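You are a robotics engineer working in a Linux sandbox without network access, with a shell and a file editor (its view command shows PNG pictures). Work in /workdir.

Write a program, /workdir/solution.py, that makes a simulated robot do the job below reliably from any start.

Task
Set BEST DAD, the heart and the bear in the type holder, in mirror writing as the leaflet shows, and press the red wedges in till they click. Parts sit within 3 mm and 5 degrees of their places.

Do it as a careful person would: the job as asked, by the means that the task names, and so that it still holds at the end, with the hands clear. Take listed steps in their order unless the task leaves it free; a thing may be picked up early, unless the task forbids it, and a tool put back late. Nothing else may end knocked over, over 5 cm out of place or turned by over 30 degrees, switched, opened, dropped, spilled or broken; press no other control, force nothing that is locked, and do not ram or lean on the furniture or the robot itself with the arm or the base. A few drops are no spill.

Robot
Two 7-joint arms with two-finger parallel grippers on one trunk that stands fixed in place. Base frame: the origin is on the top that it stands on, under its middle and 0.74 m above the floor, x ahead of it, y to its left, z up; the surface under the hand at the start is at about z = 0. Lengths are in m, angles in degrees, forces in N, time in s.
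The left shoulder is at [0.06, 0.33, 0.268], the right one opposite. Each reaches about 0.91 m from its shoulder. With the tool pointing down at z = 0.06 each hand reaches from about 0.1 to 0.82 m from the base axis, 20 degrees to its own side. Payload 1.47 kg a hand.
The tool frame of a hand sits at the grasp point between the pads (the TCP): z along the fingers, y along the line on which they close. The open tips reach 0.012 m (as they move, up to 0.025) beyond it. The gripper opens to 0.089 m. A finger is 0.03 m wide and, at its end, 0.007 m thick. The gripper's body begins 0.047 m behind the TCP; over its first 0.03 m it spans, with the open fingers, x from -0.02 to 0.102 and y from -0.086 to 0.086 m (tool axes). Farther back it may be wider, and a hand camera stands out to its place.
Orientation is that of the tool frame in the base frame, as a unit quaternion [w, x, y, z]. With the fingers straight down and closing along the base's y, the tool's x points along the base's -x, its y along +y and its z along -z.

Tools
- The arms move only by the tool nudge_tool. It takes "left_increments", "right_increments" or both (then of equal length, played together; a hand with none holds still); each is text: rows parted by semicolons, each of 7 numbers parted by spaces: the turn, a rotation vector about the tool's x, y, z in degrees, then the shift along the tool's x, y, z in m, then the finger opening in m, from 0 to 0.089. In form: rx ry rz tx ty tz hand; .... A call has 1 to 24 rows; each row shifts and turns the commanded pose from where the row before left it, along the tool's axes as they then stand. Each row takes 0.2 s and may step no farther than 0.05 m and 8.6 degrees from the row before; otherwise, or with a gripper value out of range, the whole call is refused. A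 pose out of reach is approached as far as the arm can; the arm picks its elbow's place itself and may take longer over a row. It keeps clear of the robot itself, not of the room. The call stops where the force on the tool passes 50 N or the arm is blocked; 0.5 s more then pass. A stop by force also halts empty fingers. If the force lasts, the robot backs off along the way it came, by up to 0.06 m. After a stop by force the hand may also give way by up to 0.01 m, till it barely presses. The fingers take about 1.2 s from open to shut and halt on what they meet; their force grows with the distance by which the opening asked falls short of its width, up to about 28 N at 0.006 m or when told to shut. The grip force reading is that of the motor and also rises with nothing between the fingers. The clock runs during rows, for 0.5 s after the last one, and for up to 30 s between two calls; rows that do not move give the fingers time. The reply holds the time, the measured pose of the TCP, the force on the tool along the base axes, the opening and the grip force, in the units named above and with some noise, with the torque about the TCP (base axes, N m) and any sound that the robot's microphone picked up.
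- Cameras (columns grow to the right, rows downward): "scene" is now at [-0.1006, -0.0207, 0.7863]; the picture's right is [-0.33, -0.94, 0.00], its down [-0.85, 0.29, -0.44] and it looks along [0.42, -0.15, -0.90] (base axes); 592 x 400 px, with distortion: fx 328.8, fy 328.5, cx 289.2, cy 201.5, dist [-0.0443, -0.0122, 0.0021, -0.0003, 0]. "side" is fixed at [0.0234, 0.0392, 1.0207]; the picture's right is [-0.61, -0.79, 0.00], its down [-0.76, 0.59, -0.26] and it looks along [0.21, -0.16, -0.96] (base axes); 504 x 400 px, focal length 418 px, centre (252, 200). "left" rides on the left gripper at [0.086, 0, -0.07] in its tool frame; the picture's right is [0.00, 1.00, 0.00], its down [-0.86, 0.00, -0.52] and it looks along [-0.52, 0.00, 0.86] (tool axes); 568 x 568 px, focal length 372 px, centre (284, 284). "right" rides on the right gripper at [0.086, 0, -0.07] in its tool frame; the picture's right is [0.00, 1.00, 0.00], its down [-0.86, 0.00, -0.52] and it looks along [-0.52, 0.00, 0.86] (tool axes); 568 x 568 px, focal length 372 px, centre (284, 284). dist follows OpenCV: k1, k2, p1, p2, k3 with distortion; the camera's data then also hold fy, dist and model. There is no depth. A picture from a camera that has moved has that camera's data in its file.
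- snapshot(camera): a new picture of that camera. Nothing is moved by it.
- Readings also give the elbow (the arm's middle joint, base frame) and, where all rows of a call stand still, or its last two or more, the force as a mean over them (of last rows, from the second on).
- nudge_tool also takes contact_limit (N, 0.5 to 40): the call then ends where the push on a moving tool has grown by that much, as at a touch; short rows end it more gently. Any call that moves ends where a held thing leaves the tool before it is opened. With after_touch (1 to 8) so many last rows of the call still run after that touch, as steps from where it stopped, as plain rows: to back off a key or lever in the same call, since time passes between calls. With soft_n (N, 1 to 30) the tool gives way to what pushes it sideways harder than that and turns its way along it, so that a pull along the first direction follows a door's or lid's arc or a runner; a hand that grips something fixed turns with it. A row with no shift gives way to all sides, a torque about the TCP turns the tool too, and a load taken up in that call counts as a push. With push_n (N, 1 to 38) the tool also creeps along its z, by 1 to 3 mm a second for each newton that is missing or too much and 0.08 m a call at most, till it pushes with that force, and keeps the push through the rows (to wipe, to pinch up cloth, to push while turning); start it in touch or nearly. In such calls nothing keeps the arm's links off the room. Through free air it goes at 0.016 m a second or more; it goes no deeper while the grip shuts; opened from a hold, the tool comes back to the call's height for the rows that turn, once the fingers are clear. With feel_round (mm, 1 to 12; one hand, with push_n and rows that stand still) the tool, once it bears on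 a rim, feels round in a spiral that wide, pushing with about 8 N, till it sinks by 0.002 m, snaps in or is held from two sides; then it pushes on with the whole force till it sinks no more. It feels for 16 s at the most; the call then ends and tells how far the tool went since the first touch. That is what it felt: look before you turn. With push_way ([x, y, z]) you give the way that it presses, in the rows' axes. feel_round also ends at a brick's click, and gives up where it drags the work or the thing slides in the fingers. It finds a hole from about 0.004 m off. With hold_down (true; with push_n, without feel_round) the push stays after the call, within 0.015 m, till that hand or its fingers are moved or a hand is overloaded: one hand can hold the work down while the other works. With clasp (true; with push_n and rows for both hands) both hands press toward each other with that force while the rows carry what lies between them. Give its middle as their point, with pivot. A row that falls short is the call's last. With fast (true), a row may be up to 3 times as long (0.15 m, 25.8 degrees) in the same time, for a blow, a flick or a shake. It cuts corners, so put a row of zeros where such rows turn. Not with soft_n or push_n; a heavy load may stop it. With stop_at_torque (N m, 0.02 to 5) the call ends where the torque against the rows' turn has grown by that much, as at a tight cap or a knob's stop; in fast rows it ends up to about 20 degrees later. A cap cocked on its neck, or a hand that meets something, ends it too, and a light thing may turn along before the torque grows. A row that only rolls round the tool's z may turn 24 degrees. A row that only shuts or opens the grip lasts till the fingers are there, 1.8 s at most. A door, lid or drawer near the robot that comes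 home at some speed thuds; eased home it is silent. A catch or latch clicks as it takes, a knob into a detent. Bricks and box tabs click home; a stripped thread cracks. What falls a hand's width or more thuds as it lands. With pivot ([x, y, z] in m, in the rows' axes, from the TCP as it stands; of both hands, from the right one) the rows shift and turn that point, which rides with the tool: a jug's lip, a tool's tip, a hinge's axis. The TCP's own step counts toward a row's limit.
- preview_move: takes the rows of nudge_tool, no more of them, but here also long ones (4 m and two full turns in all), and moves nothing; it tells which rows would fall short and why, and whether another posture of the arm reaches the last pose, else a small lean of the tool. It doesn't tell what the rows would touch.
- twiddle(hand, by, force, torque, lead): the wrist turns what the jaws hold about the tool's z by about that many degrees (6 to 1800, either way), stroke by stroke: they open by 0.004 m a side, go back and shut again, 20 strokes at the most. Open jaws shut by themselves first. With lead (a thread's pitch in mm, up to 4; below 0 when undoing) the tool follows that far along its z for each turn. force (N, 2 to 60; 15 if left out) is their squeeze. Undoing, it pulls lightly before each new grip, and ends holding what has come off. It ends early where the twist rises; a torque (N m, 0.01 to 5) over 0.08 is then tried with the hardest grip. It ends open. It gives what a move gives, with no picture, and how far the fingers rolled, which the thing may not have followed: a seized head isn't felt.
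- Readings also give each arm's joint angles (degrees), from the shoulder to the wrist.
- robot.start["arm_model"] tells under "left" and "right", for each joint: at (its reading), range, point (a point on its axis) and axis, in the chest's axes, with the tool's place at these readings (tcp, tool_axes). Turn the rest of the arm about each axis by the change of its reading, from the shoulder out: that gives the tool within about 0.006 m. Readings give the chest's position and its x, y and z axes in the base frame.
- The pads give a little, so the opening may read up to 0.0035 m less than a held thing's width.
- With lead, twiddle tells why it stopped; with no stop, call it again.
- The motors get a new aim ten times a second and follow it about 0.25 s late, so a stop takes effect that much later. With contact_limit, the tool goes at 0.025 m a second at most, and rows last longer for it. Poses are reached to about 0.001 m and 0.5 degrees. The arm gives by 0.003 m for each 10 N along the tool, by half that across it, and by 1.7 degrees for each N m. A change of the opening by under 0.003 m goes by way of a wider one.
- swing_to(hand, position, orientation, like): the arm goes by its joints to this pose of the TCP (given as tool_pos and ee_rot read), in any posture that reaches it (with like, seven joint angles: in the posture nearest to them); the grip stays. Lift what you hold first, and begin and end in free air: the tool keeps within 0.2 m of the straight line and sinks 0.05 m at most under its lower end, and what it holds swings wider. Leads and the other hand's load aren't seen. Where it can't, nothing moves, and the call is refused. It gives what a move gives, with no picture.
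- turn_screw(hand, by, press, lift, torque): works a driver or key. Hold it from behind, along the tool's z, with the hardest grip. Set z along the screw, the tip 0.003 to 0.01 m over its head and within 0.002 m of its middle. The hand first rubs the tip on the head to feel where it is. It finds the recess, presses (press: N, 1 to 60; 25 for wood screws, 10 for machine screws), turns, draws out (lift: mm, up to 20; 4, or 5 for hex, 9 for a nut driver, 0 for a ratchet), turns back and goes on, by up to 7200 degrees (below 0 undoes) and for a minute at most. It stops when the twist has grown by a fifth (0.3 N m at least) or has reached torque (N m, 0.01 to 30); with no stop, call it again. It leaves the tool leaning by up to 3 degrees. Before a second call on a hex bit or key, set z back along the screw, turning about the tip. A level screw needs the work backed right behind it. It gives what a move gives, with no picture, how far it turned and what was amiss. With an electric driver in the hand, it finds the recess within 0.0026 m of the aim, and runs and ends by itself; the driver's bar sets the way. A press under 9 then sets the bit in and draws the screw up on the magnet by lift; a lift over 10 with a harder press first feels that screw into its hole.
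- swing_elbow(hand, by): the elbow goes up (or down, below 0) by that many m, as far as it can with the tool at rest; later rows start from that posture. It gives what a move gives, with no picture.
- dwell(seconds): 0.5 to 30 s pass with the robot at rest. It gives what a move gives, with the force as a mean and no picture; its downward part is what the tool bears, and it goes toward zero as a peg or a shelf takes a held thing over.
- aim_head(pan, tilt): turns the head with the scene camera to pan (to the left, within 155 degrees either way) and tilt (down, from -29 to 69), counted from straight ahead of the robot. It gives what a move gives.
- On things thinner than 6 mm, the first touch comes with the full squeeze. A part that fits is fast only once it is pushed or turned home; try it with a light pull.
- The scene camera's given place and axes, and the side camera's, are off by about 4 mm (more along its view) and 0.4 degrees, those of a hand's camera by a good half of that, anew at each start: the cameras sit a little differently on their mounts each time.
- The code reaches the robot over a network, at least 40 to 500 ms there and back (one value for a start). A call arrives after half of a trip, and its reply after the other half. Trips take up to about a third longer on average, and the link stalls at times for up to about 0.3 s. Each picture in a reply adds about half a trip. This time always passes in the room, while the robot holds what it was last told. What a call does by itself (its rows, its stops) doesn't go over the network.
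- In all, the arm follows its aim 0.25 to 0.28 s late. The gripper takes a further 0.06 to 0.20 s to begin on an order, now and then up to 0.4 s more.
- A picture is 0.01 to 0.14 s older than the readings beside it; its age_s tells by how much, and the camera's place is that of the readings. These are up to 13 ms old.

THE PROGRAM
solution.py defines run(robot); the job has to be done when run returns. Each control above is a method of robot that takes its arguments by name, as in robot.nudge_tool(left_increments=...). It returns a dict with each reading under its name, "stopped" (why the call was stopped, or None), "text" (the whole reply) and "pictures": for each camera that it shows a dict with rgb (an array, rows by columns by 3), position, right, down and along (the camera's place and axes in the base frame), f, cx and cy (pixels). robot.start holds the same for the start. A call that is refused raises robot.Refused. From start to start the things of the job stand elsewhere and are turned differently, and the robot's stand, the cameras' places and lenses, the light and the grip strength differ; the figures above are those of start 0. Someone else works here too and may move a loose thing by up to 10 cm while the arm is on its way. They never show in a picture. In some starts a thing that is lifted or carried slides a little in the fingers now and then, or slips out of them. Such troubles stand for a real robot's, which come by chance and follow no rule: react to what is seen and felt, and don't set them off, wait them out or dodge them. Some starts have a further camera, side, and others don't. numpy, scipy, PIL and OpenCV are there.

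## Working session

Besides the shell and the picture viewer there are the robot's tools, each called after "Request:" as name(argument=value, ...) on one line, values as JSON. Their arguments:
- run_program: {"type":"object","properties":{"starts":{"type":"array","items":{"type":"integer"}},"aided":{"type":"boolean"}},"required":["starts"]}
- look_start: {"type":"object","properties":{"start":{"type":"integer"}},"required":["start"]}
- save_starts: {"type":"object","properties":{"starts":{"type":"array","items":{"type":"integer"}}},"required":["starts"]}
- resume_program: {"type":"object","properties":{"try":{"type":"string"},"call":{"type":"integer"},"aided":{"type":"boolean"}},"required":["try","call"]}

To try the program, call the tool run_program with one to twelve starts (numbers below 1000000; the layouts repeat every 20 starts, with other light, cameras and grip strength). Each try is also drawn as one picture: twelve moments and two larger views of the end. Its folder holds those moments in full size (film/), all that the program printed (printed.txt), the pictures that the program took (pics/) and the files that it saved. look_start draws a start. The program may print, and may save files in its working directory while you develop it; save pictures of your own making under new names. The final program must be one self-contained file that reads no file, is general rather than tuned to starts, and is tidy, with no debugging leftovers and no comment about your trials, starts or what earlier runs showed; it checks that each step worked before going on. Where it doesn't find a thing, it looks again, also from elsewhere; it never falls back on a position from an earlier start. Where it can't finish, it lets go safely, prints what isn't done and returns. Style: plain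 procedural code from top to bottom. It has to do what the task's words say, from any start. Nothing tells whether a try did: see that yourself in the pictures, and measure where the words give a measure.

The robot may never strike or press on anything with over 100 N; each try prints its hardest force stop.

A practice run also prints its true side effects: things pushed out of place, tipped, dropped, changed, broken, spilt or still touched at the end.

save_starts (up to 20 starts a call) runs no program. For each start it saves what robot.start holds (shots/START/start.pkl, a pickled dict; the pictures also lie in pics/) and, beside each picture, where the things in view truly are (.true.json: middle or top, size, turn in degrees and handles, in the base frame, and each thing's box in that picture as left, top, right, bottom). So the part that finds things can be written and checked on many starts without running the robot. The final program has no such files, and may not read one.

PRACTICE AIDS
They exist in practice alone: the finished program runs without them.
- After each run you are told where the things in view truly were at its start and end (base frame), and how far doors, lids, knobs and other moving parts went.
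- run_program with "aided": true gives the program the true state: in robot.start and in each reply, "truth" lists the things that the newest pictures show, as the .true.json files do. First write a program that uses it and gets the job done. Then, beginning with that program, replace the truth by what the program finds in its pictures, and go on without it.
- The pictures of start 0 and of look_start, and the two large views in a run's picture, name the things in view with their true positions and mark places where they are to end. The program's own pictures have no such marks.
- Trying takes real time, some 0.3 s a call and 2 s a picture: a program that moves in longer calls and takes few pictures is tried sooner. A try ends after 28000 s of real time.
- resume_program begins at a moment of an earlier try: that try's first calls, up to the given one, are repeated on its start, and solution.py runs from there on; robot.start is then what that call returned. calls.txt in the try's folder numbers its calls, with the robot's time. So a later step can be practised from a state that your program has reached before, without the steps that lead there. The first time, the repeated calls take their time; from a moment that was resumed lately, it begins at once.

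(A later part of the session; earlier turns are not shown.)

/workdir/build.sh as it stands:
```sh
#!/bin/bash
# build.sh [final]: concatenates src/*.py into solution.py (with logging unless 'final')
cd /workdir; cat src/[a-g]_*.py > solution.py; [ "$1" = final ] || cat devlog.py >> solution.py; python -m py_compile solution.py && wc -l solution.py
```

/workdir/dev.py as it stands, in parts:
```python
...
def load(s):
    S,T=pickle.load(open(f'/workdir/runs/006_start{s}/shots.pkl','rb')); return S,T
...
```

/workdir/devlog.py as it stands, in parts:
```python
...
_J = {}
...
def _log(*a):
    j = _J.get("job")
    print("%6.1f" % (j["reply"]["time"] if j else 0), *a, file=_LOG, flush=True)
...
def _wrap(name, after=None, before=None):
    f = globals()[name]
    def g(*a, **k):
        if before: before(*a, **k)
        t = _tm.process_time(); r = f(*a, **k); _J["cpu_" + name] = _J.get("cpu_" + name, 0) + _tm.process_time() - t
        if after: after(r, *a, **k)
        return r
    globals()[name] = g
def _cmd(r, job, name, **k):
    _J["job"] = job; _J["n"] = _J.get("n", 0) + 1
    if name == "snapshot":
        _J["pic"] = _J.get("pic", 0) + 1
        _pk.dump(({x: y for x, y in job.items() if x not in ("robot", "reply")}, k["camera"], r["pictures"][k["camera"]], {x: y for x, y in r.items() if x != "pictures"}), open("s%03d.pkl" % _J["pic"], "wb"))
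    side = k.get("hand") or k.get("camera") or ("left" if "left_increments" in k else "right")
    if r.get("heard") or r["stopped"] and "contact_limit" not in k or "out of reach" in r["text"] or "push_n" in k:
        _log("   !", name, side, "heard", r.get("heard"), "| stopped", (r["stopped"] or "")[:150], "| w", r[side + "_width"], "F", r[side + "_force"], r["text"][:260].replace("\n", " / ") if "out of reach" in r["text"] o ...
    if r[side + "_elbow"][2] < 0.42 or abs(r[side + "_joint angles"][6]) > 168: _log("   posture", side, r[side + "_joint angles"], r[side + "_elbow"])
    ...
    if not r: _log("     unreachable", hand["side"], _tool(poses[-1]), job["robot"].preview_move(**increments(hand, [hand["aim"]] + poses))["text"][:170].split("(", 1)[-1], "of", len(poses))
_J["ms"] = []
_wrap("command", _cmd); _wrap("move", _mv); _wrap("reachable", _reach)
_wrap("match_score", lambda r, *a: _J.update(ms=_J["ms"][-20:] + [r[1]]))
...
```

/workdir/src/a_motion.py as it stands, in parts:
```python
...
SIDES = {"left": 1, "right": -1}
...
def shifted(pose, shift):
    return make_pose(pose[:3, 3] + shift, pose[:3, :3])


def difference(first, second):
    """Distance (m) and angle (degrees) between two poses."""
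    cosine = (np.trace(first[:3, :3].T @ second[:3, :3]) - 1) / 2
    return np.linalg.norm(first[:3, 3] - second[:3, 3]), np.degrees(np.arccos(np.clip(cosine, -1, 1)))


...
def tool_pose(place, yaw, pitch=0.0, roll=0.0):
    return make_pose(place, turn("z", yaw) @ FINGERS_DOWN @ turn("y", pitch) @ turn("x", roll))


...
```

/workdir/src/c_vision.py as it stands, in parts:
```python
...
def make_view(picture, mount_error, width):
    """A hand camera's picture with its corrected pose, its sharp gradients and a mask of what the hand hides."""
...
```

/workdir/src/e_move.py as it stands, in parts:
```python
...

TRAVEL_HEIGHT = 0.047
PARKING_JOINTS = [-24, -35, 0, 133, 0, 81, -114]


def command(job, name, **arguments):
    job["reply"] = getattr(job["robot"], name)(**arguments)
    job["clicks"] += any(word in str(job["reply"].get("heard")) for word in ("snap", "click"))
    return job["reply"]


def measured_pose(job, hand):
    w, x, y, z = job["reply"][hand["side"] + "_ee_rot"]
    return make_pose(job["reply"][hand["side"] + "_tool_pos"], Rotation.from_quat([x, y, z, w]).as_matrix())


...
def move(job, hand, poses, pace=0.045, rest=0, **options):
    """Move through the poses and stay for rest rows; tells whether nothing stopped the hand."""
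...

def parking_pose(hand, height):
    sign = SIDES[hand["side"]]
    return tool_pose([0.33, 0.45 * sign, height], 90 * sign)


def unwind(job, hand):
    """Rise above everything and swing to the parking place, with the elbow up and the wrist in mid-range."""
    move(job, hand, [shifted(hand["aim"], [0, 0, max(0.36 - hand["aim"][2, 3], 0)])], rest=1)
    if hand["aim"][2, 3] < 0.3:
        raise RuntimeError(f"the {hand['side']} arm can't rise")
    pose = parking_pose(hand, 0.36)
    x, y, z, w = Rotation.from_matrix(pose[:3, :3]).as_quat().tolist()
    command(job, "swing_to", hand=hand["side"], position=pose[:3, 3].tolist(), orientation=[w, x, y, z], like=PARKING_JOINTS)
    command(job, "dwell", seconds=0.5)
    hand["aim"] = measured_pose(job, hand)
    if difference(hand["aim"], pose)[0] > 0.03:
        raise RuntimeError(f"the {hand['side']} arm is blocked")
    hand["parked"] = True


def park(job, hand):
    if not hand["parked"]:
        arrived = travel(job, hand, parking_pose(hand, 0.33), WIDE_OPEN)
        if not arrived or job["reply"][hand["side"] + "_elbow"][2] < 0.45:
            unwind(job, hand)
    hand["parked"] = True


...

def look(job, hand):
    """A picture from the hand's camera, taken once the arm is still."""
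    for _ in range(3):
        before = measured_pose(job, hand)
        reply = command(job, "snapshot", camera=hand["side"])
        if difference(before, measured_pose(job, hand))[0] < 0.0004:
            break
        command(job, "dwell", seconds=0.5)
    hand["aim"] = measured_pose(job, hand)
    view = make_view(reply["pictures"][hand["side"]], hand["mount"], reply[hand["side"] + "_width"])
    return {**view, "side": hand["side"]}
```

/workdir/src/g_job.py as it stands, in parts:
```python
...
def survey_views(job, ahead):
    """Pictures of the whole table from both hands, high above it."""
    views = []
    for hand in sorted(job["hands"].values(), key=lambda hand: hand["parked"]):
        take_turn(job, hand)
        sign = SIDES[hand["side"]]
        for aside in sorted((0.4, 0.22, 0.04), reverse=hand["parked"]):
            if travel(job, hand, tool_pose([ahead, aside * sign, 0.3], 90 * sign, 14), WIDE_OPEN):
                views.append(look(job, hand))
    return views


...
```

View /workdir/runs/007_start24/film.png

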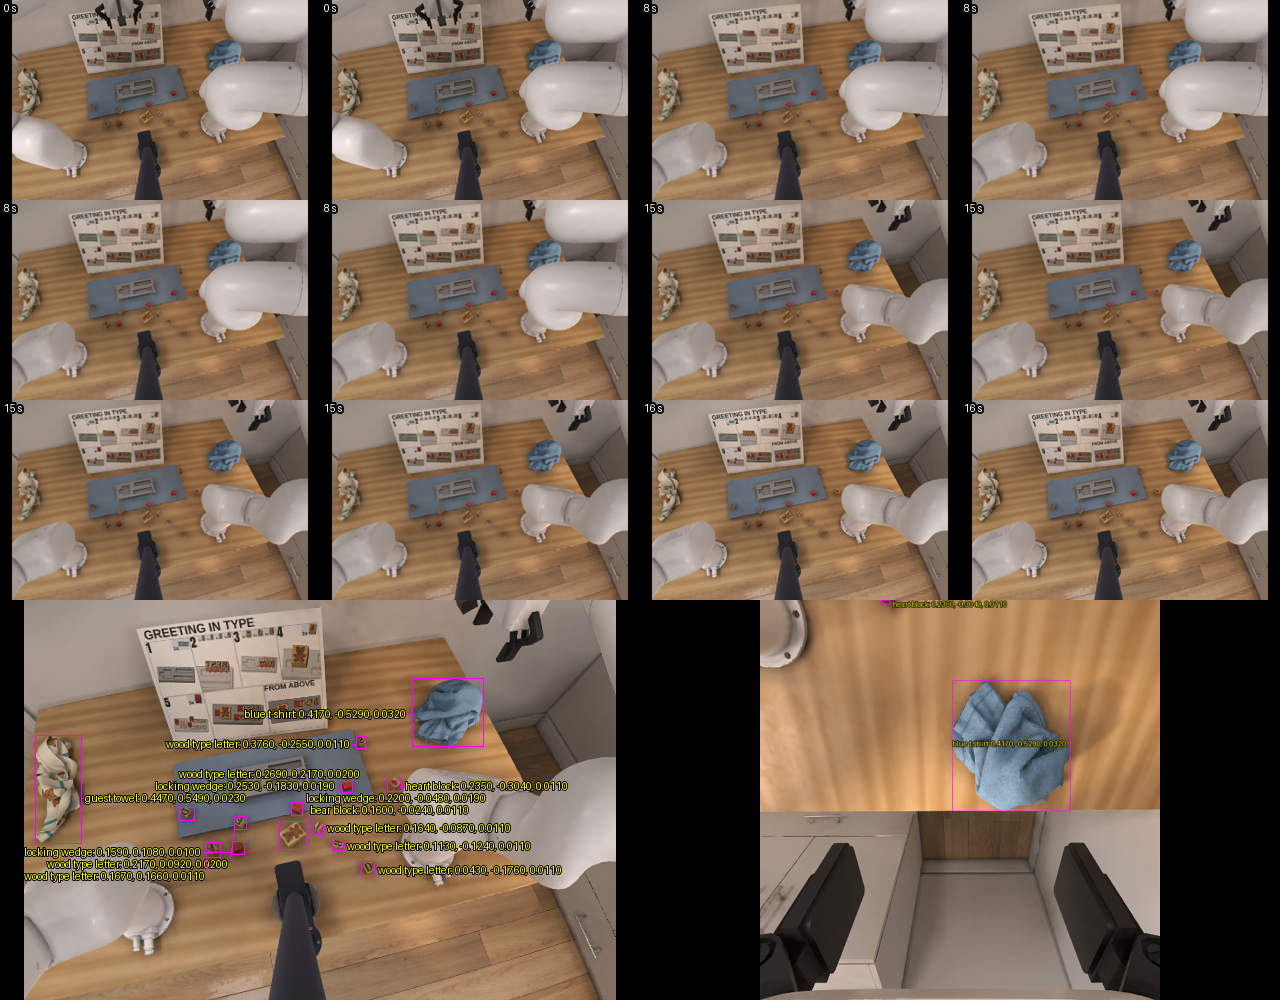

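```bash
cd /workdir && ls runs/007_start24 runs/007_start24/film runs/007_start24/pics | head -50; python - <<'E'
import pickle,numpy as np
for s in range(20):
    d=pickle.load(open(f'/workdir/shots/{s}/start.pkl','rb'))
    print(s,*[f"{np.round(d[k+'_tool_pos'],2)} {np.round(d[k+'_joint angles']).astype(int)} e{np.round(d[k+'_elbow'],2)}" for k in('left','right')])
d=pickle.load(open(f'/workdir/shots/4/start.pkl','rb'))
print(d['arm_model']['left'])
E
```

```text
runs/007_start24:
calls.txt
film
film.png
log.txt
pics
printed.txt
solution.py

runs/007_start24/film:
00_0s.png
01_0s.png
02_8s.png
03_8s.png
04_8s.png
05_8s.png
06_15s.png
07_15s.png
08_15s.png
09_15s.png
10_16s.png
11_16s.png

runs/007_start24/pics:
000_left.json
000_left.png
000_right.json
000_right.png
000_scene.json
000_scene.png
000_side.json
000_side.png
0 [0.39 0.06 0.34] [  36  -10    4  110    1   80 -141] e[0.06 0.33 0.57] [ 0.36 -0.29  0.32] [  70  -50  -40  130  -30   92 -139] e[ 0.02 -0.53  0.49]
1 [0.44 0.14 0.25] [  40  -10  -13  124   -2   66 -152] e[0.07 0.34 0.56] [ 0.41 -0.21  0.27] [  78  -35  -48  129  -26   77 -138] e[ 0.07 -0.47  0.53]
2 [0.37 0.12 0.33] [  61  -21  -22  119   -8   81 -138] e[0.05 0.39 0.56] [ 0.44 -0.15  0.29] [  83  -19  -51  119  -15   74 -142] e[ 0.09 -0.4   0.56]
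3 [0.36 0.15 0.33] [  54  -26  -18  124   -8   81 -141] e[0.02 0.41 0.55] [ 0.43 -0.16  0.29] [  86  -25  -52  120  -20   76 -139] e[ 0.1  -0.43  0.55]
4 [0.49 0.02 0.31] [  18   11   20   90   -4   79 -142] e[0.15 0.28 0.55] [ 0.47 -0.37  0.25] [  74  -38  -65  124  -35   77 -157] e[ 0.06 -0.5   0.51]
5 [0.42 0.19 0.28] [  39  -18  -15  126   -5   71 -154] e[0.04 0.37 0.56] [ 0.44 -0.14  0.25] [  52   -9  -24  123   -4   66 -150] e[ 0.08 -0.34  0.57]
6 [0.4  0.23 0.3 ] [  76  -38  -45  127  -26   83 -139] e[0.06 0.49 0.52] [ 0.45 -0.11  0.27] [  32   -6   -3  116    0   70 -150] e[ 0.08 -0.32  0.56]
7 [0.35 0.17 0.34] [  53  -31  -18  125   -9   85 -142] e[0.01 0.42 0.54] [ 0.37 -0.13  0.32] [  63  -24  -24  123  -10   79 -138] e[ 0.04 -0.41  0.56]
8 [0.33 0.33 0.36] [  58  -53  -32  128  -25   99 -147] e[-0.03  0.52  0.48] [ 0.52 -0.02  0.3 ] [  15   16   23   86   -6   80 -142] e[ 0.18 -0.28  0.54]
9 [0.41 0.43 0.36] [-34 -23  13 118   5  85 158] e[0.01 0.28 0.56] [ 0.39 -0.04  0.29] [  37   -8    4  115    0   73 -139] e[ 0.07 -0.32  0.56]
10 [0.47 0.4  0.28] [-56 -16  42 120  11  72 162] e[0.07 0.28 0.56] [ 0.38 -0.09  0.34] [  46  -16   -8  114   -2   82 -141] e[ 0.04 -0.36  0.56]
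11 [0.46 0.3  0.28] [  53  -21  -42  124  -15   72 -163] e[0.05 0.41 0.55] [ 0.49 -0.12  0.25] [  22    0    5  112    0   68 -154] e[ 0.11 -0.31  0.56]
12 [ 0.46 -0.    0.32] [  28    9   13   92   -2   80 -139] e[0.14 0.28 0.55] [ 0.47 -0.43  0.25] [-73 -17  54 123  15  68 154] e[ 0.08 -0.26  0.56]
13 [0.46 0.06 0.26] [  29    2    5  109    0   69 -145] e[0.11 0.29 0.56] [ 0.34 -0.19  0.36] [  63  -36  -25  124  -15   89 -138] e[ 0.02 -0.46  0.53]
14 [0.35 0.18 0.34] [  53  -32  -18  127  -10   84 -142] e[0.   0.43 0.54] [ 0.43 -0.17  0.28] [  82  -25  -50  122  -20   75 -140] e[ 0.09 -0.43  0.55]
15 [0.41 0.22 0.29] [  71  -32  -42  127  -21   78 -142] e[0.06 0.46 0.54] [ 0.38 -0.11  0.31] [  51  -19  -14  122   -5   76 -141] e[ 0.04 -0.38  0.56]
16 [0.37 0.14 0.31] [  61  -26  -24  127  -10   78 -138] e[0.04 0.42 0.55] [ 0.4  -0.23  0.29] [  77  -38  -46  128  -27   82 -138] e[ 0.06 -0.49  0.52]
17 [0.49 0.41 0.3 ] [-52 -10  38 114   6  74 164] e[0.08 0.3  0.57] [ 0.46 -0.03  0.26] [  21    5   17  105   -2   70 -142] e[ 0.13 -0.29  0.56]
18 [0.38 0.1  0.34] [  44  -17   -7  116   -2   81 -142] e[0.04 0.36 0.57] [ 0.47 -0.3   0.25] [  76  -29  -62  125  -27   72 -154] e[ 0.07 -0.46  0.54]
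19 [0.4  0.5  0.27] [-60 -22  28 129  11  71 143] e[0.05 0.26 0.56] [0.39 0.06 0.29] [  46    6    4   99    0   75 -130] e[ 0.11 -0.27  0.55]
{'at': [18.47, 10.78, 19.68, 90.45, -3.68, 79.4, -141.47], 'range': [[-175.0, 175.0], [-116.0, 118.0], [-175.0, 175.0], [-3.0, 181.0], [-175.0, 175.0], [-95.0, 178.0], [-175.0, 175.0]], 'point': [[0.06, 0.33, 0.0], [0.06, 0.33, 0.0], [0.112, 0.3126, 0.2879], [0.1525, 0.2805, 0.2786], [0.4301, 0.0659, 0.2916], [0.4301, 0.0659, 0.2916], [0.4896, 0.0186, 0.1947]], 'axis': [[0.0, 0.0, -1.0], [0.3168, 0.9485, 0.0], [-0.1775, 0.0593, -0.9823], [0.6121, 0.7883, -0.063], [-0.7692, 0.612, 0.1839], [0.6226, 0.7825, 0.0], [0.0, 0.0, 1.0]], 'slides': [False, False, False, False, False, False, False], 'tcp': [0.4896, 0.0186, 0.0449], 'tool_axes': [[-1.0, -0.0004, 0.0], [-0.0004, 1.0, 0.0], [0.0, 0.0, -1.0]]}
```

```bash
cd /workdir && python - <<'E'
import cv2,numpy as np
r='runs/007_start24/'
ims=[cv2.resize(cv2.imread(r+f),(592,400)) for f in ('pics/000_scene.png','pics/000_side.png','film/02_8s.png','pics/000_left.png')]
cv2.imwrite('v/a.png',np.vstack([np.hstack(ims[:2]),np.hstack(ims[2:])]))
E
cat runs/007_start24/printed.txt
```

```text
Stopped: the left arm is blocked
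Not done: B not set, E not set, S not set, T not set, D not set, A not set, D not set, heart not set, bear not set, wedge not set, wedge not set, wedge not set
```

View /workdir/v/a.png

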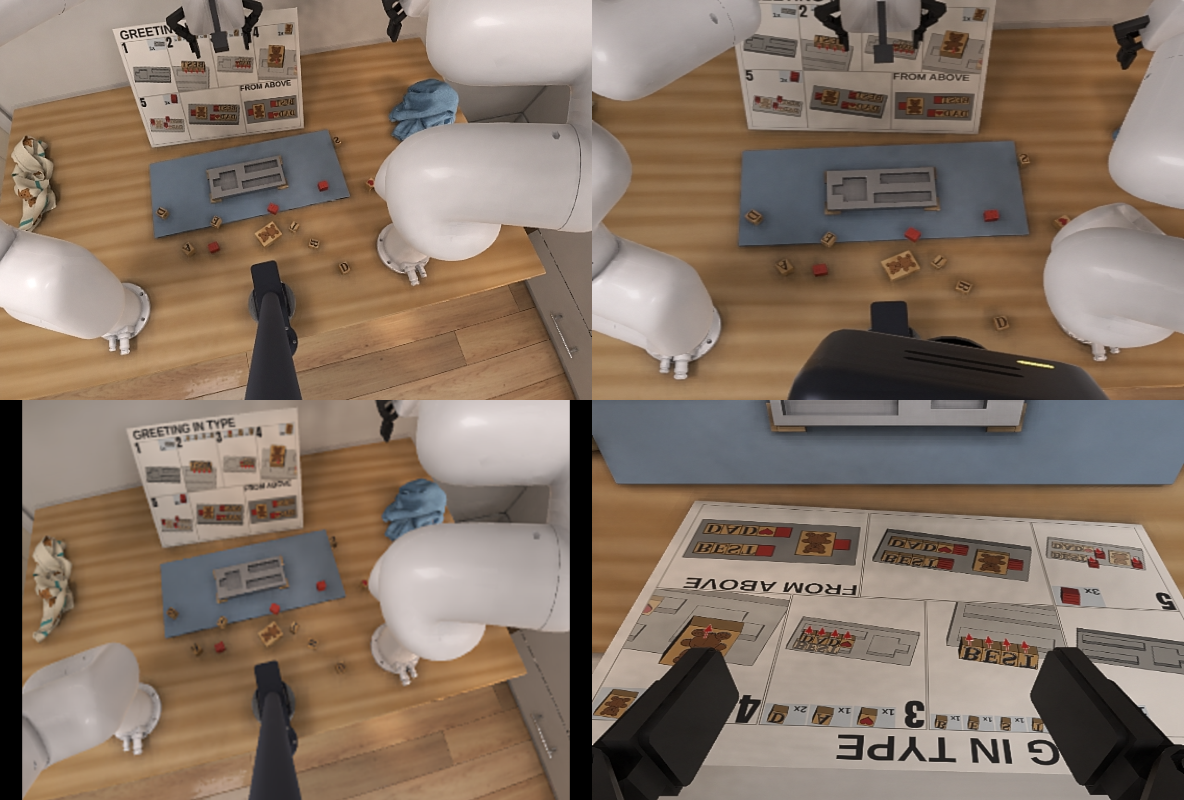

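```bash
cd /workdir && cat > solution.py <<'E'
import numpy as np, cv2, pickle
def run(robot):
    s=robot.start
    print(s['left_tool_pos'],s['left_joint angles'])
    for i,(p,t) in enumerate(((0,10),(50,15),(-50,15))):
        robot.aim_head(pan=p,tilt=t); r=robot.snapshot(camera='scene'); cv2.imwrite(f'h{i}.png',r['pictures']['scene']['rgb'][...,::-1])
    print({k:v for k,v in r.items() if k!='pictures'})
    dz=0.36-s['left_tool_pos'][2]
    r=robot.nudge_tool(left_increments='; '.join([f'0 0 0 0 0 {-dz/4:.4f} 0.089']*4+['0 0 0 0 0 0 0.089']))
    print(r['text'], list(r['pictures']))
    r=robot.swing_to(hand='left',position=[0.33,0.45,0.36],orientation=[0,-0.7071,0.7071,0],like=[-24,-35,0,133,0,81,-114])
    print(r['text'])
    robot.aim_head(pan=0,tilt=20); r=robot.snapshot(camera='scene'); cv2.imwrite(f'h3.png',r['pictures']['scene']['rgb'][...,::-1])
E
```

```text
(no output)
```

Request:
run_program(starts=[24])

```text
start 24: the program ran to its end; ended at 11 s after 10 calls; force stops 1, the hardest at 50 N; side effects: none; picture: runs/008_start24/film.png
truly, at the start (base frame, m): wood type letter middle [0.113, -0.124, 0.011], turned -28.0 degrees; wood type letter middle [0.217, 0.092, 0.02], turned -128.0 degrees; wood type letter middle [0.376, -0.255, 0.011], turned 99.0 degrees; wood type letter middle [0.164, -0.087, 0.011], turned 45.0 degrees; wood type letter middle [0.269, 0.217, 0.02], turned -41.0 degrees; wood type letter middle [0.167, 0.166, 0.011], turned 122.0 degrees; wood type letter middle [0.043, -0.176, 0.011], turned 102.0 degrees; heart block middle [0.235, -0.304, 0.011], turned 30.0 degrees; bear block middle [0.16, -0.024, 0.011], turned 23.0 degrees; locking wedge middle [0.159, 0.108, 0.01], turned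 10.0 degrees; locking wedge middle [0.253, -0.183, 0.019], turned -176.0 degrees; locking wedge middle [0.22, -0.048, 0.019], turned -39.0 degrees; type leaflet middle [0.558, 0.02, 0.133], turned -94.0 degrees; type holder middle [0.32, 0.0, 0.017], turned -90.0 degrees; setting board middle [0.32, 0.0, 0.008], turned -90.0 degrees; blue t-shirt middle [0.417, -0.529, 0.032], its own corners (two of the hem, then the upper outer ends) [[0.496, -0.525, 0.001], [0.424, -0.533, 0.001], [0.368, -0.431, 0.001], [0.472, -0.606, 0.001]], the middle of its top edge [0.333, -0.507, 0.005], 21% lying open
truly, at the end (base frame, m): wood type letter middle [0.113, -0.124, 0.011], turned -28.0 degrees; wood type letter middle [0.217, 0.092, 0.02], turned -128.0 degrees; wood type letter middle [0.376, -0.255, 0.011], turned 99.0 degrees; wood type letter middle [0.164, -0.087, 0.011], turned 45.0 degrees; wood type letter middle [0.269, 0.217, 0.02], turned -41.0 degrees; wood type letter middle [0.167, 0.166, 0.011], turned 122.0 degrees; wood type letter middle [0.043, -0.176, 0.011], turned 102.0 degrees; heart block middle [0.235, -0.304, 0.011], turned 30.0 degrees; bear block middle [0.16, -0.024, 0.011], turned 23.0 degrees; locking wedge middle [0.159, 0.108, 0.01], turned 10.0 degrees; locking wedge middle [0.253, -0.183, 0.019], turned -176.0 degrees; locking wedge middle [0.22, -0.048, 0.019], turned -39.0 degrees; type leaflet middle [0.558, 0.02, 0.133], turned -94.0 degrees; blue t-shirt middle [0.417, -0.529, 0.032], its own corners (two of the hem, then the upper outer ends) [[0.496, -0.525, 0.001], [0.424, -0.533, 0.001], [0.368, -0.431, 0.001], [0.472, -0.606, 0.001]], the middle of its top edge [0.333, -0.507, 0.005], 21% lying open; type holder middle [0.32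, 0.0, 0.017], turned -90.0 degrees; setting board middle [0.32, 0.0, 0.008], turned -90.0 degrees
[0.4628, -0.0083, 0.3096] [25.0, 9.6, 16.6, 92.3, -2.8, 78.5, -138.0]
{'stopped': None, 'text': 'taken', 'taken': ''}
time: 7.7
left_tool_pos: [0.4616, -0.0084, 0.3592]
left_ee_rot: [0.0, 0.0, 1.0, 0.0]
left_force: [-1.1, 0.3, 0.5]
left_torque: [0.02, 0.0, -0.01]
left_width: 0.0889
left_grip_force: 0.1
left_joint angles: [25.3, 10.5, 17.0, 83.0, -3.1, 87.0, -137.8]
left_elbow: [0.1497, 0.2725, 0.547]
right_tool_pos: [0.3863, -0.3748, 0.3421]
right_ee_rot: [0.0, 0.0, 1.0, 0.0]
right_force: [-0.5, 1.1, -0.1]
right_torque: [-0.02, 0.0, -0.01]
right_width: 0.0889
right_grip_force: 0.1
right_joint angles: [-55.2, -36.9, 33.3, 124.4, 19.3, 87.8, 151.7]
right_elbow: [0.0061, -0.199, 0.5292]
left joints allow a turn about the tool's z of: [40.0, -310.0]
chest position: [0.0001, 0.0, 0.268]
chest axes: [[1.0, 0.0, 0.0], [0.0, 1.0, 0.0], [0.0, 0.0, 1.0]]
head pan, tilt: [-50.0, 14.9] []
time: 8.7
left_tool_pos: [0.469, 0.0145, 0.3622]
left_ee_rot: [0.005, -0.032, 0.999, 0.006]
left_force: [-0.6, -0.3, -0.7]
left_torque: [-0.01, -0.02, 0.03]
left_width: 0.0889
left_grip_force: 0.0
left_joint angles: [23.9, 8.6, 15.9, 84.9, -3.2, 86.9, -136.5]
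left_elbow: [0.1384, 0.2789, 0.5513]
right_tool_pos: [0.3865, -0.3743, 0.3421]
right_ee_rot: [0.0, 0.0, 1.0, 0.0]
right_force: [-0.1, -0.1, 0.9]
right_torque: [-0.01, 0.03, 0.02]
right_width: 0.0889
right_grip_force: 0.1
right_joint angles: [-55.2, -36.9, 33.3, 124.4, 19.3, 87.8, 151.8]
right_elbow: [0.0061, -0.199, 0.5292]
the left forearm leant on something, up to 24 N
chest position: [0.0001, 0.0, 0.268]
chest axes: [[1.0, 0.0, 0.0], [0.0, 1.0, 0.0], [0.0, 0.0, 1.0]]
head pan, tilt: [-50.0, 14.9]
stops so far: 1, the hardest at 50 N
stopped (left hand): the force on the tool passed its limit at 50 N (the readings are from after the stop); the commanded pose is now the measured one
```

```bash
cd /workdir && python - <<'E'
import cv2,numpy as np
r='runs/008_start24/'
ims=[cv2.resize(cv2.imread(r+f'h{i}.png'),(592,400)) for i in range(4)]
cv2.imwrite('v/a.png',np.vstack([np.hstack(ims[:2]),np.hstack(ims[2:])]))
E
```

```text
(no output)
```

View /workdir/v/a.png

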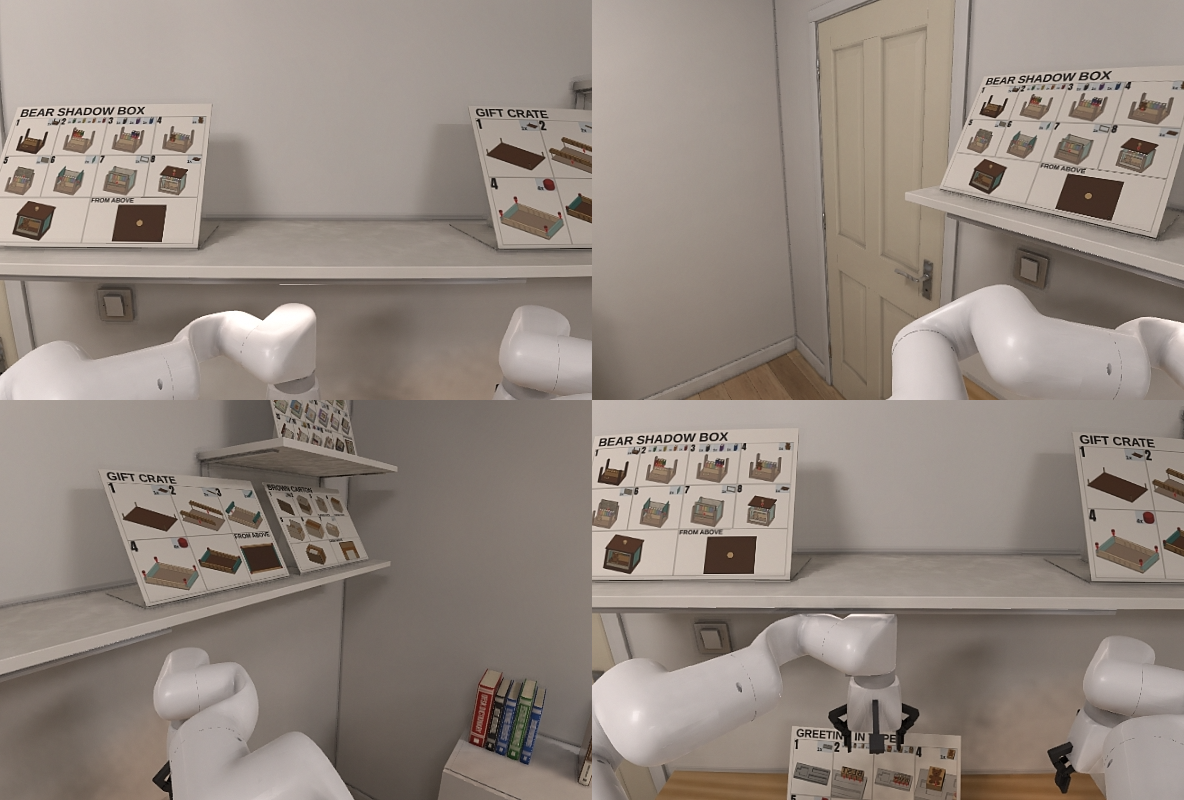

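```bash
cd /workdir && ls runs/008_start24/pics; python - <<'E'
import json,glob,numpy as np,cv2
def ray(j,u,v):
    K=np.array([[j.get('fx',j.get('f')),0,j['cx']],[0,j['fy'],j['cy']],[0,0,1]])
    p=cv2.undistortPoints(np.array([[[u,v]]],float),K,np.array(j['dist']))[0,0]
    return np.array(j['position']),p[0]*np.array(j['right'])+p[1]*np.array(j['down'])+np.array(j['along'])
fs=sorted(glob.glob('runs/008_start24/pics/*scene.json')); print(fs)
J=[json.load(open(f)) for f in fs]; print(J[1])
sz=cv2.imread('runs/008_start24/h0.png').shape; print(sz)
kx,ky=sz[1]/592,sz[0]/400
o,d=ray(J[-1],150*kx,372*ky); wall=(o-d*o[2]/d[2]); print('wall',wall)
o,d=ray(J[1],330*kx,218*ky); top=o+d*(wall[0]-o[0])/d[0]; print('top',top)
o,d=ray(J[1],330*kx,268*ky); fr=o+d*(top[2]-o[2])/d[2]; print('front',fr)
o,d=ray(J[1],330*kx,278*ky); print('under',o+d*(fr[0]-o[0])/d[0])
o,d=ray(J[1],330*kx,285*ky); print('under2',o+d*(fr[0]+0.03-o[0])/d[0])
E
python - <<'E'
import json,glob
for s in range(20):
    for f in sorted(glob.glob(f'/workdir/shots/{s}/pics/*scene.true.json')):
        d=json.load(open(f)); d=d['things'] if isinstance(d,dict) else d
        print(s,[(t['name'][5:9],t['centre'][:2],t.get('yaw')) for t in d if t['name'] in('type holder','type leaflet')],end='; ' if s%2==0 else '\n')
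E
```

```text
000_left.json
000_left.png
000_right.json
000_right.png
000_scene.json
000_scene.png
000_side.json
000_side.png
002_scene.json
002_scene.png
004_scene.json
004_scene.png
006_scene.json
006_scene.png
010_scene.json
010_scene.png
['runs/008_start24/pics/000_scene.json', 'runs/008_start24/pics/002_scene.json', 'runs/008_start24/pics/004_scene.json', 'runs/008_start24/pics/006_scene.json', 'runs/008_start24/pics/010_scene.json']
{'position': [-0.0659, 0.0001, 0.8659], 'right': [0.0004, -1.0, 0.0], 'down': [-0.1732, -0.0001, -0.9849], 'along': [0.9849, 0.0004, -0.1732], 'f': 338.9, 'cx': 289.2, 'cy': 201.5, 'fy': 338.5, 'dist': [-0.0443, -0.0122, 0.0021, -0.0003, 0], 'model': 'radial', 'age_s': 0.042}
(400, 592, 3)
wall [0.7230017  0.43286506 0.        ]
top [ 0.7230017  -0.0969056   0.68719399]
front [ 0.3972533  -0.05845758  0.68719399]
under [ 0.3972533  -0.05880566  0.67191427]
under2 [ 0.4272533  -0.06288676  0.64784032]
0 [('leaf', [0.595, -0.167], -92.0), ('hold', [0.32, -0.1], -90.0)]; 1 [('leaf', [0.556, 0.069], -86.0), ('hold', [0.32, 0.0], -90.0)]
2 [('leaf', [0.584, -0.048], -85.0), ('hold', [0.32, -0.1], -90.0)]; 3 [('hold', [0.32, 0.1], -90.0), ('leaf', [0.581, 0.155], -90.0)]
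4 [('leaf', [0.558, 0.02], -94.0), ('hold', [0.32, 0.0], -90.0)]; 5 [('leaf', [0.583, -0.044], -87.0), ('hold', [0.32, 0.0], -90.0)]
6 [('leaf', [0.559, -0.012], -93.0), ('hold', [0.32, 0.0], -90.0)]; 7 [('leaf', [0.532, 0.114], -83.0), ('hold', [0.27, 0.05], -90.0)]
8 [('leaf', [0.525, 0.027], -89.0), ('hold', [0.27, 0.1], -90.0)]; 9 [('leaf', [0.548, 0.145], -87.0), ('hold', [0.27, 0.1], -90.0)]
10 [('leaf', [0.536, 0.04], -88.0), ('hold', [0.27, 0.1], -90.0)]; 11 [('leaf', [0.586, 0.01], -91.0), ('hold', [0.32, 0.0], -90.0)]
12 [('leaf', [0.472, -0.049], -91.0), ('hold', [0.22, -0.05], -90.0)]; 13 [('leaf', [0.601, 0.008], -88.0), ('hold', [0.32, 0.0], -90.0)]
14 [('leaf', [0.596, -0.017], -93.0), ('hold', [0.32, 0.0], -90.0)]; 15 [('hold', [0.32, 0.1], -90.0), ('leaf', [0.573, 0.019], -93.0)]
16 [('leaf', [0.521, -0.033], -93.0), ('hold', [0.27, 0.0], -90.0)]; 17 [('leaf', [0.538, 0.106], -91.0), ('hold', [0.27, 0.05], -90.0)]
18 [('leaf', [0.577, -0.036], -92.0), ('hold', [0.32, -0.1], -90.0)]; 19 [('leaf', [0.577, 0.021], -85.0), ('hold', [0.32, 0.1], -90.0)]
```

```bash
cd /workdir
python - <<'E'
import re
p='src/e_move.py'; s=open(p).read()
s=s.replace('''TRAVEL_HEIGHT = 0.047
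''','''TRAVEL_HEIGHT = 0.047
CEILING = 0.29  # the highest TCP at which the wrist stays well under the wall shelf
''')
s=s.replace('''def parking_pose(hand, height):
    sign = SIDES[hand["side"]]
    return tool_pose([0.33, 0.45 * sign, height], 90 * sign)
''','''def parking_pose(hand):
    sign = SIDES[hand["side"]]
    return tool_pose([0.33, 0.45 * sign, CEILING], 90 * sign)
''')
s=s.replace('''    """Rise above everything and swing to the parking place, with the elbow up and the wrist in mid-range."""
    move(job, hand, [shifted(hand["aim"], [0, 0, max(0.36 - hand["aim"][2, 3], 0)])], rest=1)
    if hand["aim"][2, 3] < 0.3:
        raise RuntimeError(f"the {hand['side']} arm can't rise")
    pose = parking_pose(hand, 0.36)
''','''    """Draw back from the leaflet and swing to the parking place, with the elbow up and the wrist in mid-range."""
    x, _, z = hand["aim"][:3, 3]
    rise = shifted(hand["aim"], [0, 0, max(0.15 - z, 0)])
    move(job, hand, [rise, shifted(hand["aim"], [min(0.33 - x, 0), 0, CEILING - z])], rest=1)
    if hand["aim"][2, 3] < 0.2:
        raise RuntimeError(f"the {hand['side']} arm can't rise")
    pose = parking_pose(hand)
''')
s=s.replace('parking_pose(hand, 0.33)','parking_pose(hand)')
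a=s.index('def look(')
s=s[:a]+'''def look(job, hand):
    """A picture from the hand's camera, taken once the arm is still."""
    side = hand["side"]
    for _ in range(3):
        picture = job["robot"].snapshot(camera=side)["pictures"][side]
        view = make_view(picture, hand["mount"], job["reply"][side + "_width"])
        if difference(view["tool"], measured_pose(job, hand))[0] < 0.0004:
            break
        command(job, "dwell", seconds=0.5)
    hand["aim"] = view["tool"]
    return {**view, "side": side}
'''
open(p,'w').write(s)
p='src/g_job.py'; s=open(p).read()
s=s.replace('tool_pose([ahead, aside * sign, 0.3], 90 * sign, 14)','tool_pose([ahead, aside * sign, CEILING], 90 * sign, 14)')
open(p,'w').write(s)
p='devlog.py'; s=open(p).read()
a=s.index('    if name == "snapshot":'); b=s.index('    side = k.get("hand")')
s=s[:a]+s[b:]
s=s.replace('''_J["ms"] = []
''','''def _view(r, picture, mount, width):
    job = _J["job"]; _J["pic"] = _J.get("pic", 0) + 1
    side = min(SIDES, key=lambda s: np.linalg.norm(np.array(job["reply"][s + "_tool_pos"]) - r["tool"][:3, 3]))
    _pk.dump(({x: y for x, y in job.items() if x not in ("robot", "reply")}, side, picture, {x: y for x, y in job["reply"].items() if x != "pictures"}), open("s%03d.pkl" % _J["pic"], "wb"))
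    d = difference(r["tool"], measured_pose(job, job["hands"][side]))
    if d[0] > 0.0004 or d[1] > 0.3: _log("     unsteady %.1f mm %.2f deg" % (1000 * d[0], d[1]))
_wrap("make_view", _view)
_J["ms"] = []
''')
s=s.replace('''if r.get("heard") or r["stopped"]''','''for line in r["text"].split("\\n"):
        if "leant" in line or "slid" in line or "left the" in line: _log("   !!", line)
    if r.get("heard") or r["stopped"]''')
open(p,'w').write(s)
E
./build.sh
```

```text
1427 solution.py
```

Request:
run_program(starts=[34,24])

```text
start 34: the program ran to its end; ended at 869 s after 574 calls; force stops 0; side effects: none; picture: runs/009_start34/film.png
truly, at the start (base frame, m): wood type letter middle [0.326, -0.181, 0.02], turned -104.0 degrees; wood type letter middle [0.383, 0.291, 0.011], turned 137.0 degrees; wood type letter middle [0.159, -0.016, 0.011], turned -73.0 degrees; wood type letter middle [0.147, 0.193, 0.011], turned 174.0 degrees; wood type letter middle [0.435, 0.291, 0.011], turned 134.0 degrees; wood type letter middle [0.251, 0.012, 0.02], turned -166.0 degrees; wood type letter middle [0.437, -0.305, 0.011], turned -176.0 degrees; heart block middle [0.158, 0.026, 0.011], turned 15.0 degrees; bear block middle [0.414, 0.011, 0.02], turned 116.0 degrees; locking wedge middle [0.186, 0.271, 0.01], turned -180.0 degrees; locking wedge middle [0.41, -0.22, 0.019], turned -156.0 degrees; locking wedge middle [0.306, 0.226, 0.019], turned 52.0 degrees; type holder middle [0.32, 0.0, 0.017], turned -90.0 degrees; setting board middle [0.32, 0.0, 0.008], turned -90.0 degrees; type leaflet middle [0.596, -0.018, 0.133], turned -93.0 degrees
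truly, at the end (base frame, m): wood type letter middle [0.341, -0.076, 0.025], turned -90.0 degrees; wood type letter middle [0.341, -0.059, 0.025], turned -90.0 degrees; wood type letter middle [0.341, -0.041, 0.025], turned -90.0 degrees; wood type letter middle [0.147, 0.193, 0.011], turned 174.0 degrees; wood type letter middle [0.435, 0.291, 0.011], turned 134.0 degrees; wood type letter middle [0.251, 0.012, 0.02], turned -166.0 degrees; wood type letter middle [0.437, -0.305, 0.011], turned -176.0 degrees; heart block middle [0.158, 0.026, 0.011], turned 15.0 degrees; bear block middle [0.414, 0.011, 0.02], turned 116.0 degrees; locking wedge middle [0.186, 0.271, 0.01], turned -180.0 degrees; locking wedge middle [0.41, -0.22, 0.019], turned -156.0 degrees; locking wedge middle [0.306, 0.226, 0.019], turned 52.0 degrees; blue t-shirt middle [0.417, -0.529, 0.032], its own corners (two of the hem, then the upper outer ends) [[0.496, -0.525, 0.001], [0.424, -0.533, 0.001], [0.368, -0.431, 0.001], [0.472, -0.606, 0.001]], the middle of its top edge [0.333, -0.507, 0.005], 21% lying open; guest towel middle [0.447, 0.549, 0.023], its own corners [[0.572, 0.578, 0.001], [0.459, 0.59, 0.004], [0.301, 0.606, 0.003], [0.434, 0.506, 0.017]], 18% lying open
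Stopped: the S couldn't be set
Not done: S not set, T not set, D not set, A not set, D not set, heart not set, bear not set, wedge not set, wedge not set, wedge not set

start 24: the program ran to its end; ended at 1044 s after 868 calls; force stops 0; side effects: none; picture: runs/009_start24/film.png
truly, at the start (base frame, m): wood type letter middle [0.113, -0.124, 0.011], turned -28.0 degrees; wood type letter middle [0.217, 0.092, 0.02], turned -128.0 degrees; wood type letter middle [0.376, -0.255, 0.011], turned 99.0 degrees; wood type letter middle [0.164, -0.087, 0.011], turned 45.0 degrees; wood type letter middle [0.269, 0.217, 0.02], turned -41.0 degrees; wood type letter middle [0.167, 0.166, 0.011], turned 122.0 degrees; wood type letter middle [0.043, -0.176, 0.011], turned 102.0 degrees; heart block middle [0.235, -0.304, 0.011], turned 30.0 degrees; bear block middle [0.16, -0.024, 0.011], turned 23.0 degrees; locking wedge middle [0.159, 0.108, 0.01], turned 10.0 degrees; locking wedge middle [0.253, -0.183, 0.019], turned -176.0 degrees; locking wedge middle [0.22, -0.048, 0.019], turned -39.0 degrees; type leaflet middle [0.558, 0.02, 0.133], turned -94.0 degrees; type holder middle [0.32, 0.0, 0.017], turned -90.0 degrees; setting board middle [0.32, 0.0, 0.008], turned -90.0 degrees; blue t-shirt middle [0.417, -0.529, 0.032], its own corners (two of the hem, then the upper outer ends) [[0.496, -0.525, 0.001], [0.424, -0.533, 0.001], [0.368, -0.431, 0.001], [0.472, -0.606, 0.001]], the middle of its top edge [0.333, -0.507, 0.005], 21% lying open
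truly, at the end (base frame, m): wood type letter middle [0.341, -0.076, 0.025], turned -90.0 degrees; wood type letter middle [0.341, -0.059, 0.025], turned -90.0 degrees; wood type letter middle [0.341, -0.044, 0.025], turned -90.0 degrees; wood type letter middle [0.34, -0.028, 0.025], turned -90.0 degrees; wood type letter middle [0.299, -0.076, 0.025], turned -90.0 degrees; wood type letter middle [0.298, -0.056, 0.025], turned -90.0 degrees; wood type letter middle [0.298, -0.036, 0.025], turned -90.0 degrees; heart block middle [0.298, -0.016, 0.025], turned -90.0 degrees; bear block middle [0.319, 0.045, 0.025], turned -90.0 degrees; locking wedge middle [0.299, 0.004, 0.024], turned -90.0 degrees; locking wedge middle [0.341, -0.009, 0.024], turned 90.0 degrees; locking wedge middle [0.32, 0.074, 0.024], turned -90.0 degrees; blue t-shirt middle [0.417, -0.529, 0.032], its own corners (two of the hem, then the upper outer ends) [[0.496, -0.525, 0.001], [0.424, -0.533, 0.001], [0.368, -0.431, 0.001], [0.472, -0.606, 0.001]], the middle of its top edge [0.333, -0.507, 0.005], 21% lying open; guest towel middle [0.447, 0.549, 0.023], its own corners [[0.572, 0.578, 0.001], [0.459, 0.59, 0.004], [0.301, 0.606, 0.003], [0.434, 0.506, 0.017]], 18% lying open
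All parts are set and the three wedges have clicked.
```

```bash
cd /workdir && cut -c1-200 runs/009_start34/log.txt | head -110; tail -1 runs/009_start34/log.txt
```

```text
   0.0 # unwind
   6.0 # unwind
  14.4      unsteady 0.8 mm 0.12 deg
  16.6      unsteady 0.8 mm 0.11 deg
  18.6      unsteady 0.8 mm 0.11 deg
  23.8      unsteady 0.6 mm 0.11 deg
  25.8      unsteady 0.6 mm 0.10 deg
  27.8      unsteady 0.6 mm 0.10 deg
  32.8      unsteady 0.9 mm 0.13 deg
  34.8      unsteady 0.8 mm 0.13 deg
  36.8      unsteady 0.8 mm 0.13 deg
  45.8      unsteady 0.5 mm 0.13 deg
  47.9      unsteady 0.4 mm 0.13 deg
  49.8      unsteady 0.4 mm 0.13 deg
  55.2      unsteady 0.6 mm 0.13 deg
  57.2      unsteady 0.5 mm 0.13 deg
  59.1      unsteady 0.5 mm 0.13 deg
  64.2      unsteady 0.5 mm 0.12 deg
  66.2      unsteady 0.4 mm 0.16 deg
  68.2      unsteady 0.5 mm 0.16 deg
  70.2 furnishings True 6 share 0.67 board [ 0.3183 -0.0008] -89.9 holder [ 0.3185 -0.0015] -90.0 leaflet [ 0.4997 -0.0105] -93.0
  74.1      unsteady 0.6 mm 0.10 deg
  76.0      unsteady 0.6 mm 0.11 deg
  78.0      unsteady 0.6 mm 0.11 deg
  85.1      unsteady 0.6 mm 0.08 deg
  87.0      unsteady 0.7 mm 0.09 deg
  89.0      unsteady 0.7 mm 0.09 deg
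  94.1      unsteady 0.6 mm 0.16 deg
  96.0      unsteady 0.6 mm 0.16 deg
  98.1      unsteady 0.6 mm 0.16 deg
 104.8      unsteady 0.5 mm 0.10 deg
 106.8      unsteady 0.5 mm 0.10 deg
 108.7      unsteady 0.5 mm 0.10 deg
 110.8 calibrated right 4 [ 1.6 -2.5  1.2 -0.2 -1.4 -1.1] share 0.86 [ 0.3195 -0.    ]
 123.8      unsteady 0.8 mm 0.12 deg
 125.8      unsteady 0.7 mm 0.13 deg
 127.8      unsteady 0.8 mm 0.13 deg
 134.8      unsteady 0.6 mm 0.08 deg
 136.9      unsteady 0.6 mm 0.08 deg
 138.9      unsteady 0.6 mm 0.08 deg
 149.5 calibrated left 4 [ 1.9 -2.3 -5.6 -0.8 -4.   5.9] share 0.87 [0.3197 0.0004]
 149.5 furnishings True 6 share 0.84 board [0.3194 0.0011] -90.0 holder [3.194e-01 3.000e-04] -90.0 leaflet [ 0.4996 -0.0122] -93.5
 149.5   found bear +z0 (0.4135 0.0112 0.0202) yaw 116.2 sc 259 sh 0.68 lead 175
 149.5   found D +z0 (0.4362 -0.3043 0.0114) yaw -175.2 sc 214 sh 0.73 lead 46
 149.5   found D +z0 (0.4349 0.2907 0.0108) yaw 133.9 sc 204 sh 0.71 lead 51
 149.5   found B +z0 (0.3255 -0.1808 0.0199) yaw -103.2 sc 171 sh 0.62 lead 4
 149.5   found E +z0 (0.3822 0.2910 0.0110) yaw 137.9 sc 170 sh 0.67 lead 61
 149.5   found A +z0 (0.2504 0.0119 0.0194) yaw -164.9 sc 163 sh 0.60 lead 99
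 149.5   found wedge +z0 (0.4099 -0.2198 0.0188) yaw 25.7 sc 161 sh 0.60 lead 92
 149.5   found wedge +z0 (0.3068 0.2265 0.0186) yaw 48.9 sc 142 sh 0.55 lead 60
 149.5   found S +z0 (0.1580 -0.0148 0.0108) yaw -73.4 sc 120 sh 0.52 lead 1
 149.5   found wedge +z0 (0.1851 0.2716 0.0100) yaw 0.1 sc 113 sh 0.50 lead 26
 149.5   found heart +z0 (0.1572 0.0267 0.0107) yaw 14.7 sc 104 sh 0.52 lead 43
 149.5   found T +z0 (0.1469 0.1937 0.0107) yaw 175.3 sc 66 sh 0.60 lead 21
 149.5   found bear +z28 (0.3871 0.2448 0.0209) yaw -67.3 sc 32 sh 0.53 lead 0
 149.5  advance B left B +z0 (0.3255 -0.1808 0.0199) yaw -103.2 sc 171 sh 0.62 lead 4
 176.8    posture left [-66.0, -55.5, 111.2, 97.7, 56.0, 68.1, 107.0] [0.0032, 0.0805, 0.4176]
 176.8      unsteady 0.5 mm 0.14 deg
 178.8      unsteady 0.4 mm 0.15 deg
 180.7      unsteady 0.4 mm 0.15 deg
 182.7    read pic 41 1 B +z0 (0.3258 -0.1808 0.0200) yaw -104.3 sc 89 sh 0.70 lead 10
 194.4      unsteady 0.5 mm 0.19 deg
 196.3    read pic 43 2 B +z0 (0.3258 -0.1806 0.0203) yaw -104.0 sc 171 sh 0.69 lead 36
 207.4      guard free off [ 1.  -1.4  0.4] F [-0.3, 0.4, 0.0] w 0.0335 
 211.0   pick True (0.3258 -0.1806 0.0479 | 76 0 0) open 0.034 w 0.0219 in hand [ 0.   0.  27.6]
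 214.0      unsteady 0.6 mm 0.16 deg
 215.9      unsteady 0.6 mm 0.15 deg
 217.9      unsteady 0.6 mm 0.15 deg
 219.9    hold True pic 46 part moved [ 0.1 -0.1  0.4] [-0.1  1.2 -0.1] holder [-0.6  0.6  0. ] -0.14 shares [0.52 0.81]
 228.2      guard free off [ 0.6 -0.4 -0.2] F [1.3, -0.8, -0.2] w 0.0219 
 234.6      guard STOP off [-0.2 -0.1  4.9] F [0.4, 0.8, 0.3] w 0.0219 
 234.6   lowered True height 1.9
 238.4      guard free off [-0.1  0.6 -0.1] F [-0.5, -0.4, -0.6] w 0.0219 
 244.0      unsteady 0.6 mm 0.21 deg
 246.0      unsteady 0.6 mm 0.09 deg
 247.9      unsteady 0.6 mm 0.09 deg
 249.9 seat B filled True clicked False
 249.9  advance E left E +z0 (0.3822 0.2910 0.0110) yaw 137.9 sc 170 sh 0.67 lead 61
 253.8      unsteady 0.5 mm 0.19 deg
 255.8      unsteady 0.6 mm 0.20 deg
 257.7      unsteady 0.6 mm 0.20 deg
 259.7    read pic 52 1 E +z0 (0.3824 0.2917 0.0110) yaw 137.8 sc 88 sh 0.67 lead 44
 269.7      guard free off [ 2.6 -1.7  0.1] F [0.4, 0.1, -0.2] w 0.0337 
 273.4   pick True (0.3753 0.2980 0.0385 | 138 0 0) open 0.034 w 0.0219 in hand [ 9.5 -0.  27.6]
 281.1      guard free off [ 4.9 -2.5 -2.8] F [0.2, 0.7, -0.7] w 0.0219 
 282.9      guard STOP off [ 4.9 -3.   5.5] F [0.3, 0.6, -0.8] w 0.0219 
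 286.2   put_down (0.1564 -0.1026 0.0383 | 138 0 -0) E +z0 (0.1683 -0.1119 0.0112) yaw 138.1 sc 0 sh 0.00 lead 0
 286.2  advance E left E +z0 (0.1683 -0.1119 0.0112) yaw 138.1 sc 0 sh 0.00 lead 0
 288.8      unsteady 0.7 mm 0.11 deg
 290.7      unsteady 0.7 mm 0.11 deg
 292.8      unsteady 0.7 mm 0.11 deg
 294.7    read pic 55 1 E +z0 (0.1656 -0.1090 0.0110) yaw 137.6 sc 75 sh 0.64 lead 26
 302.4      guard free off [ 0.7 -1.5  0.3] F [-0.4, 0.0, -0.7] w 0.0336 
 306.3   pick True (0.1727 -0.1154 0.0386 | 138 -0 -0) open 0.034 w 0.0224 in hand [-9.5  0.  27.6]
 313.5    hold True pic 56 part moved [-1.   0.   1.6] [-0.  -0.4  0.1] holder [ 0.2 -0.1  0.4] -0.02 shares [0.68 0.88]
 318.6      guard free off [ 0.  -0.8  0.3] F [-0.2, -0.2, 0.0] w 0.0224 
 328.8      guard STOP off [0.  0.6 5.3] F [-0.6, -0.2, 1.5] w 0.0224 
 328.8   lowered True height 2.3
 332.4      guard STOP off [ 0.   2.1 -0.5] F [0.5, 0.9, 0.4] w 0.0224 
 338.0 seat E filled True clicked False
 338.0  advance S left S +z0 (0.1580 -0.0148 0.0108) yaw -73.4 sc 120 sh 0.52 lead 1
 347.0      unsteady 0.8 mm 0.12 deg
 348.9      unsteady 0.8 mm 0.11 deg
 350.9      unsteady 0.8 mm 0.11 deg
 352.9    read pic 60 1 S +z0 (0.1586 -0.0146 0.0108) yaw -73.2 sc 80 sh 0.70 lead 19
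 361.2      guard free off [ 0.4 -2.   0.8] F [0.1, -0.9, 0.2] w 0.034 
 365.0   pick True (0.1557 -0.0050 0.0384 | 107 0 0) open 0.034 w 0.022 in hand [10.   0.  27.6]
 368.5      unsteady 0.8 mm 0.08 deg
 370.4      unsteady 0.8 mm 0.07 deg
 372.5      unsteady 0.8 mm 0.07 deg
 868.9 end calls 314 previews 90 pics 170 cpu 93 {'make_view': 4, 'read_part': 73, 'find_parts': 74, 'advance': 11, 'fill_seat': 66, 'look_again': 56}
```

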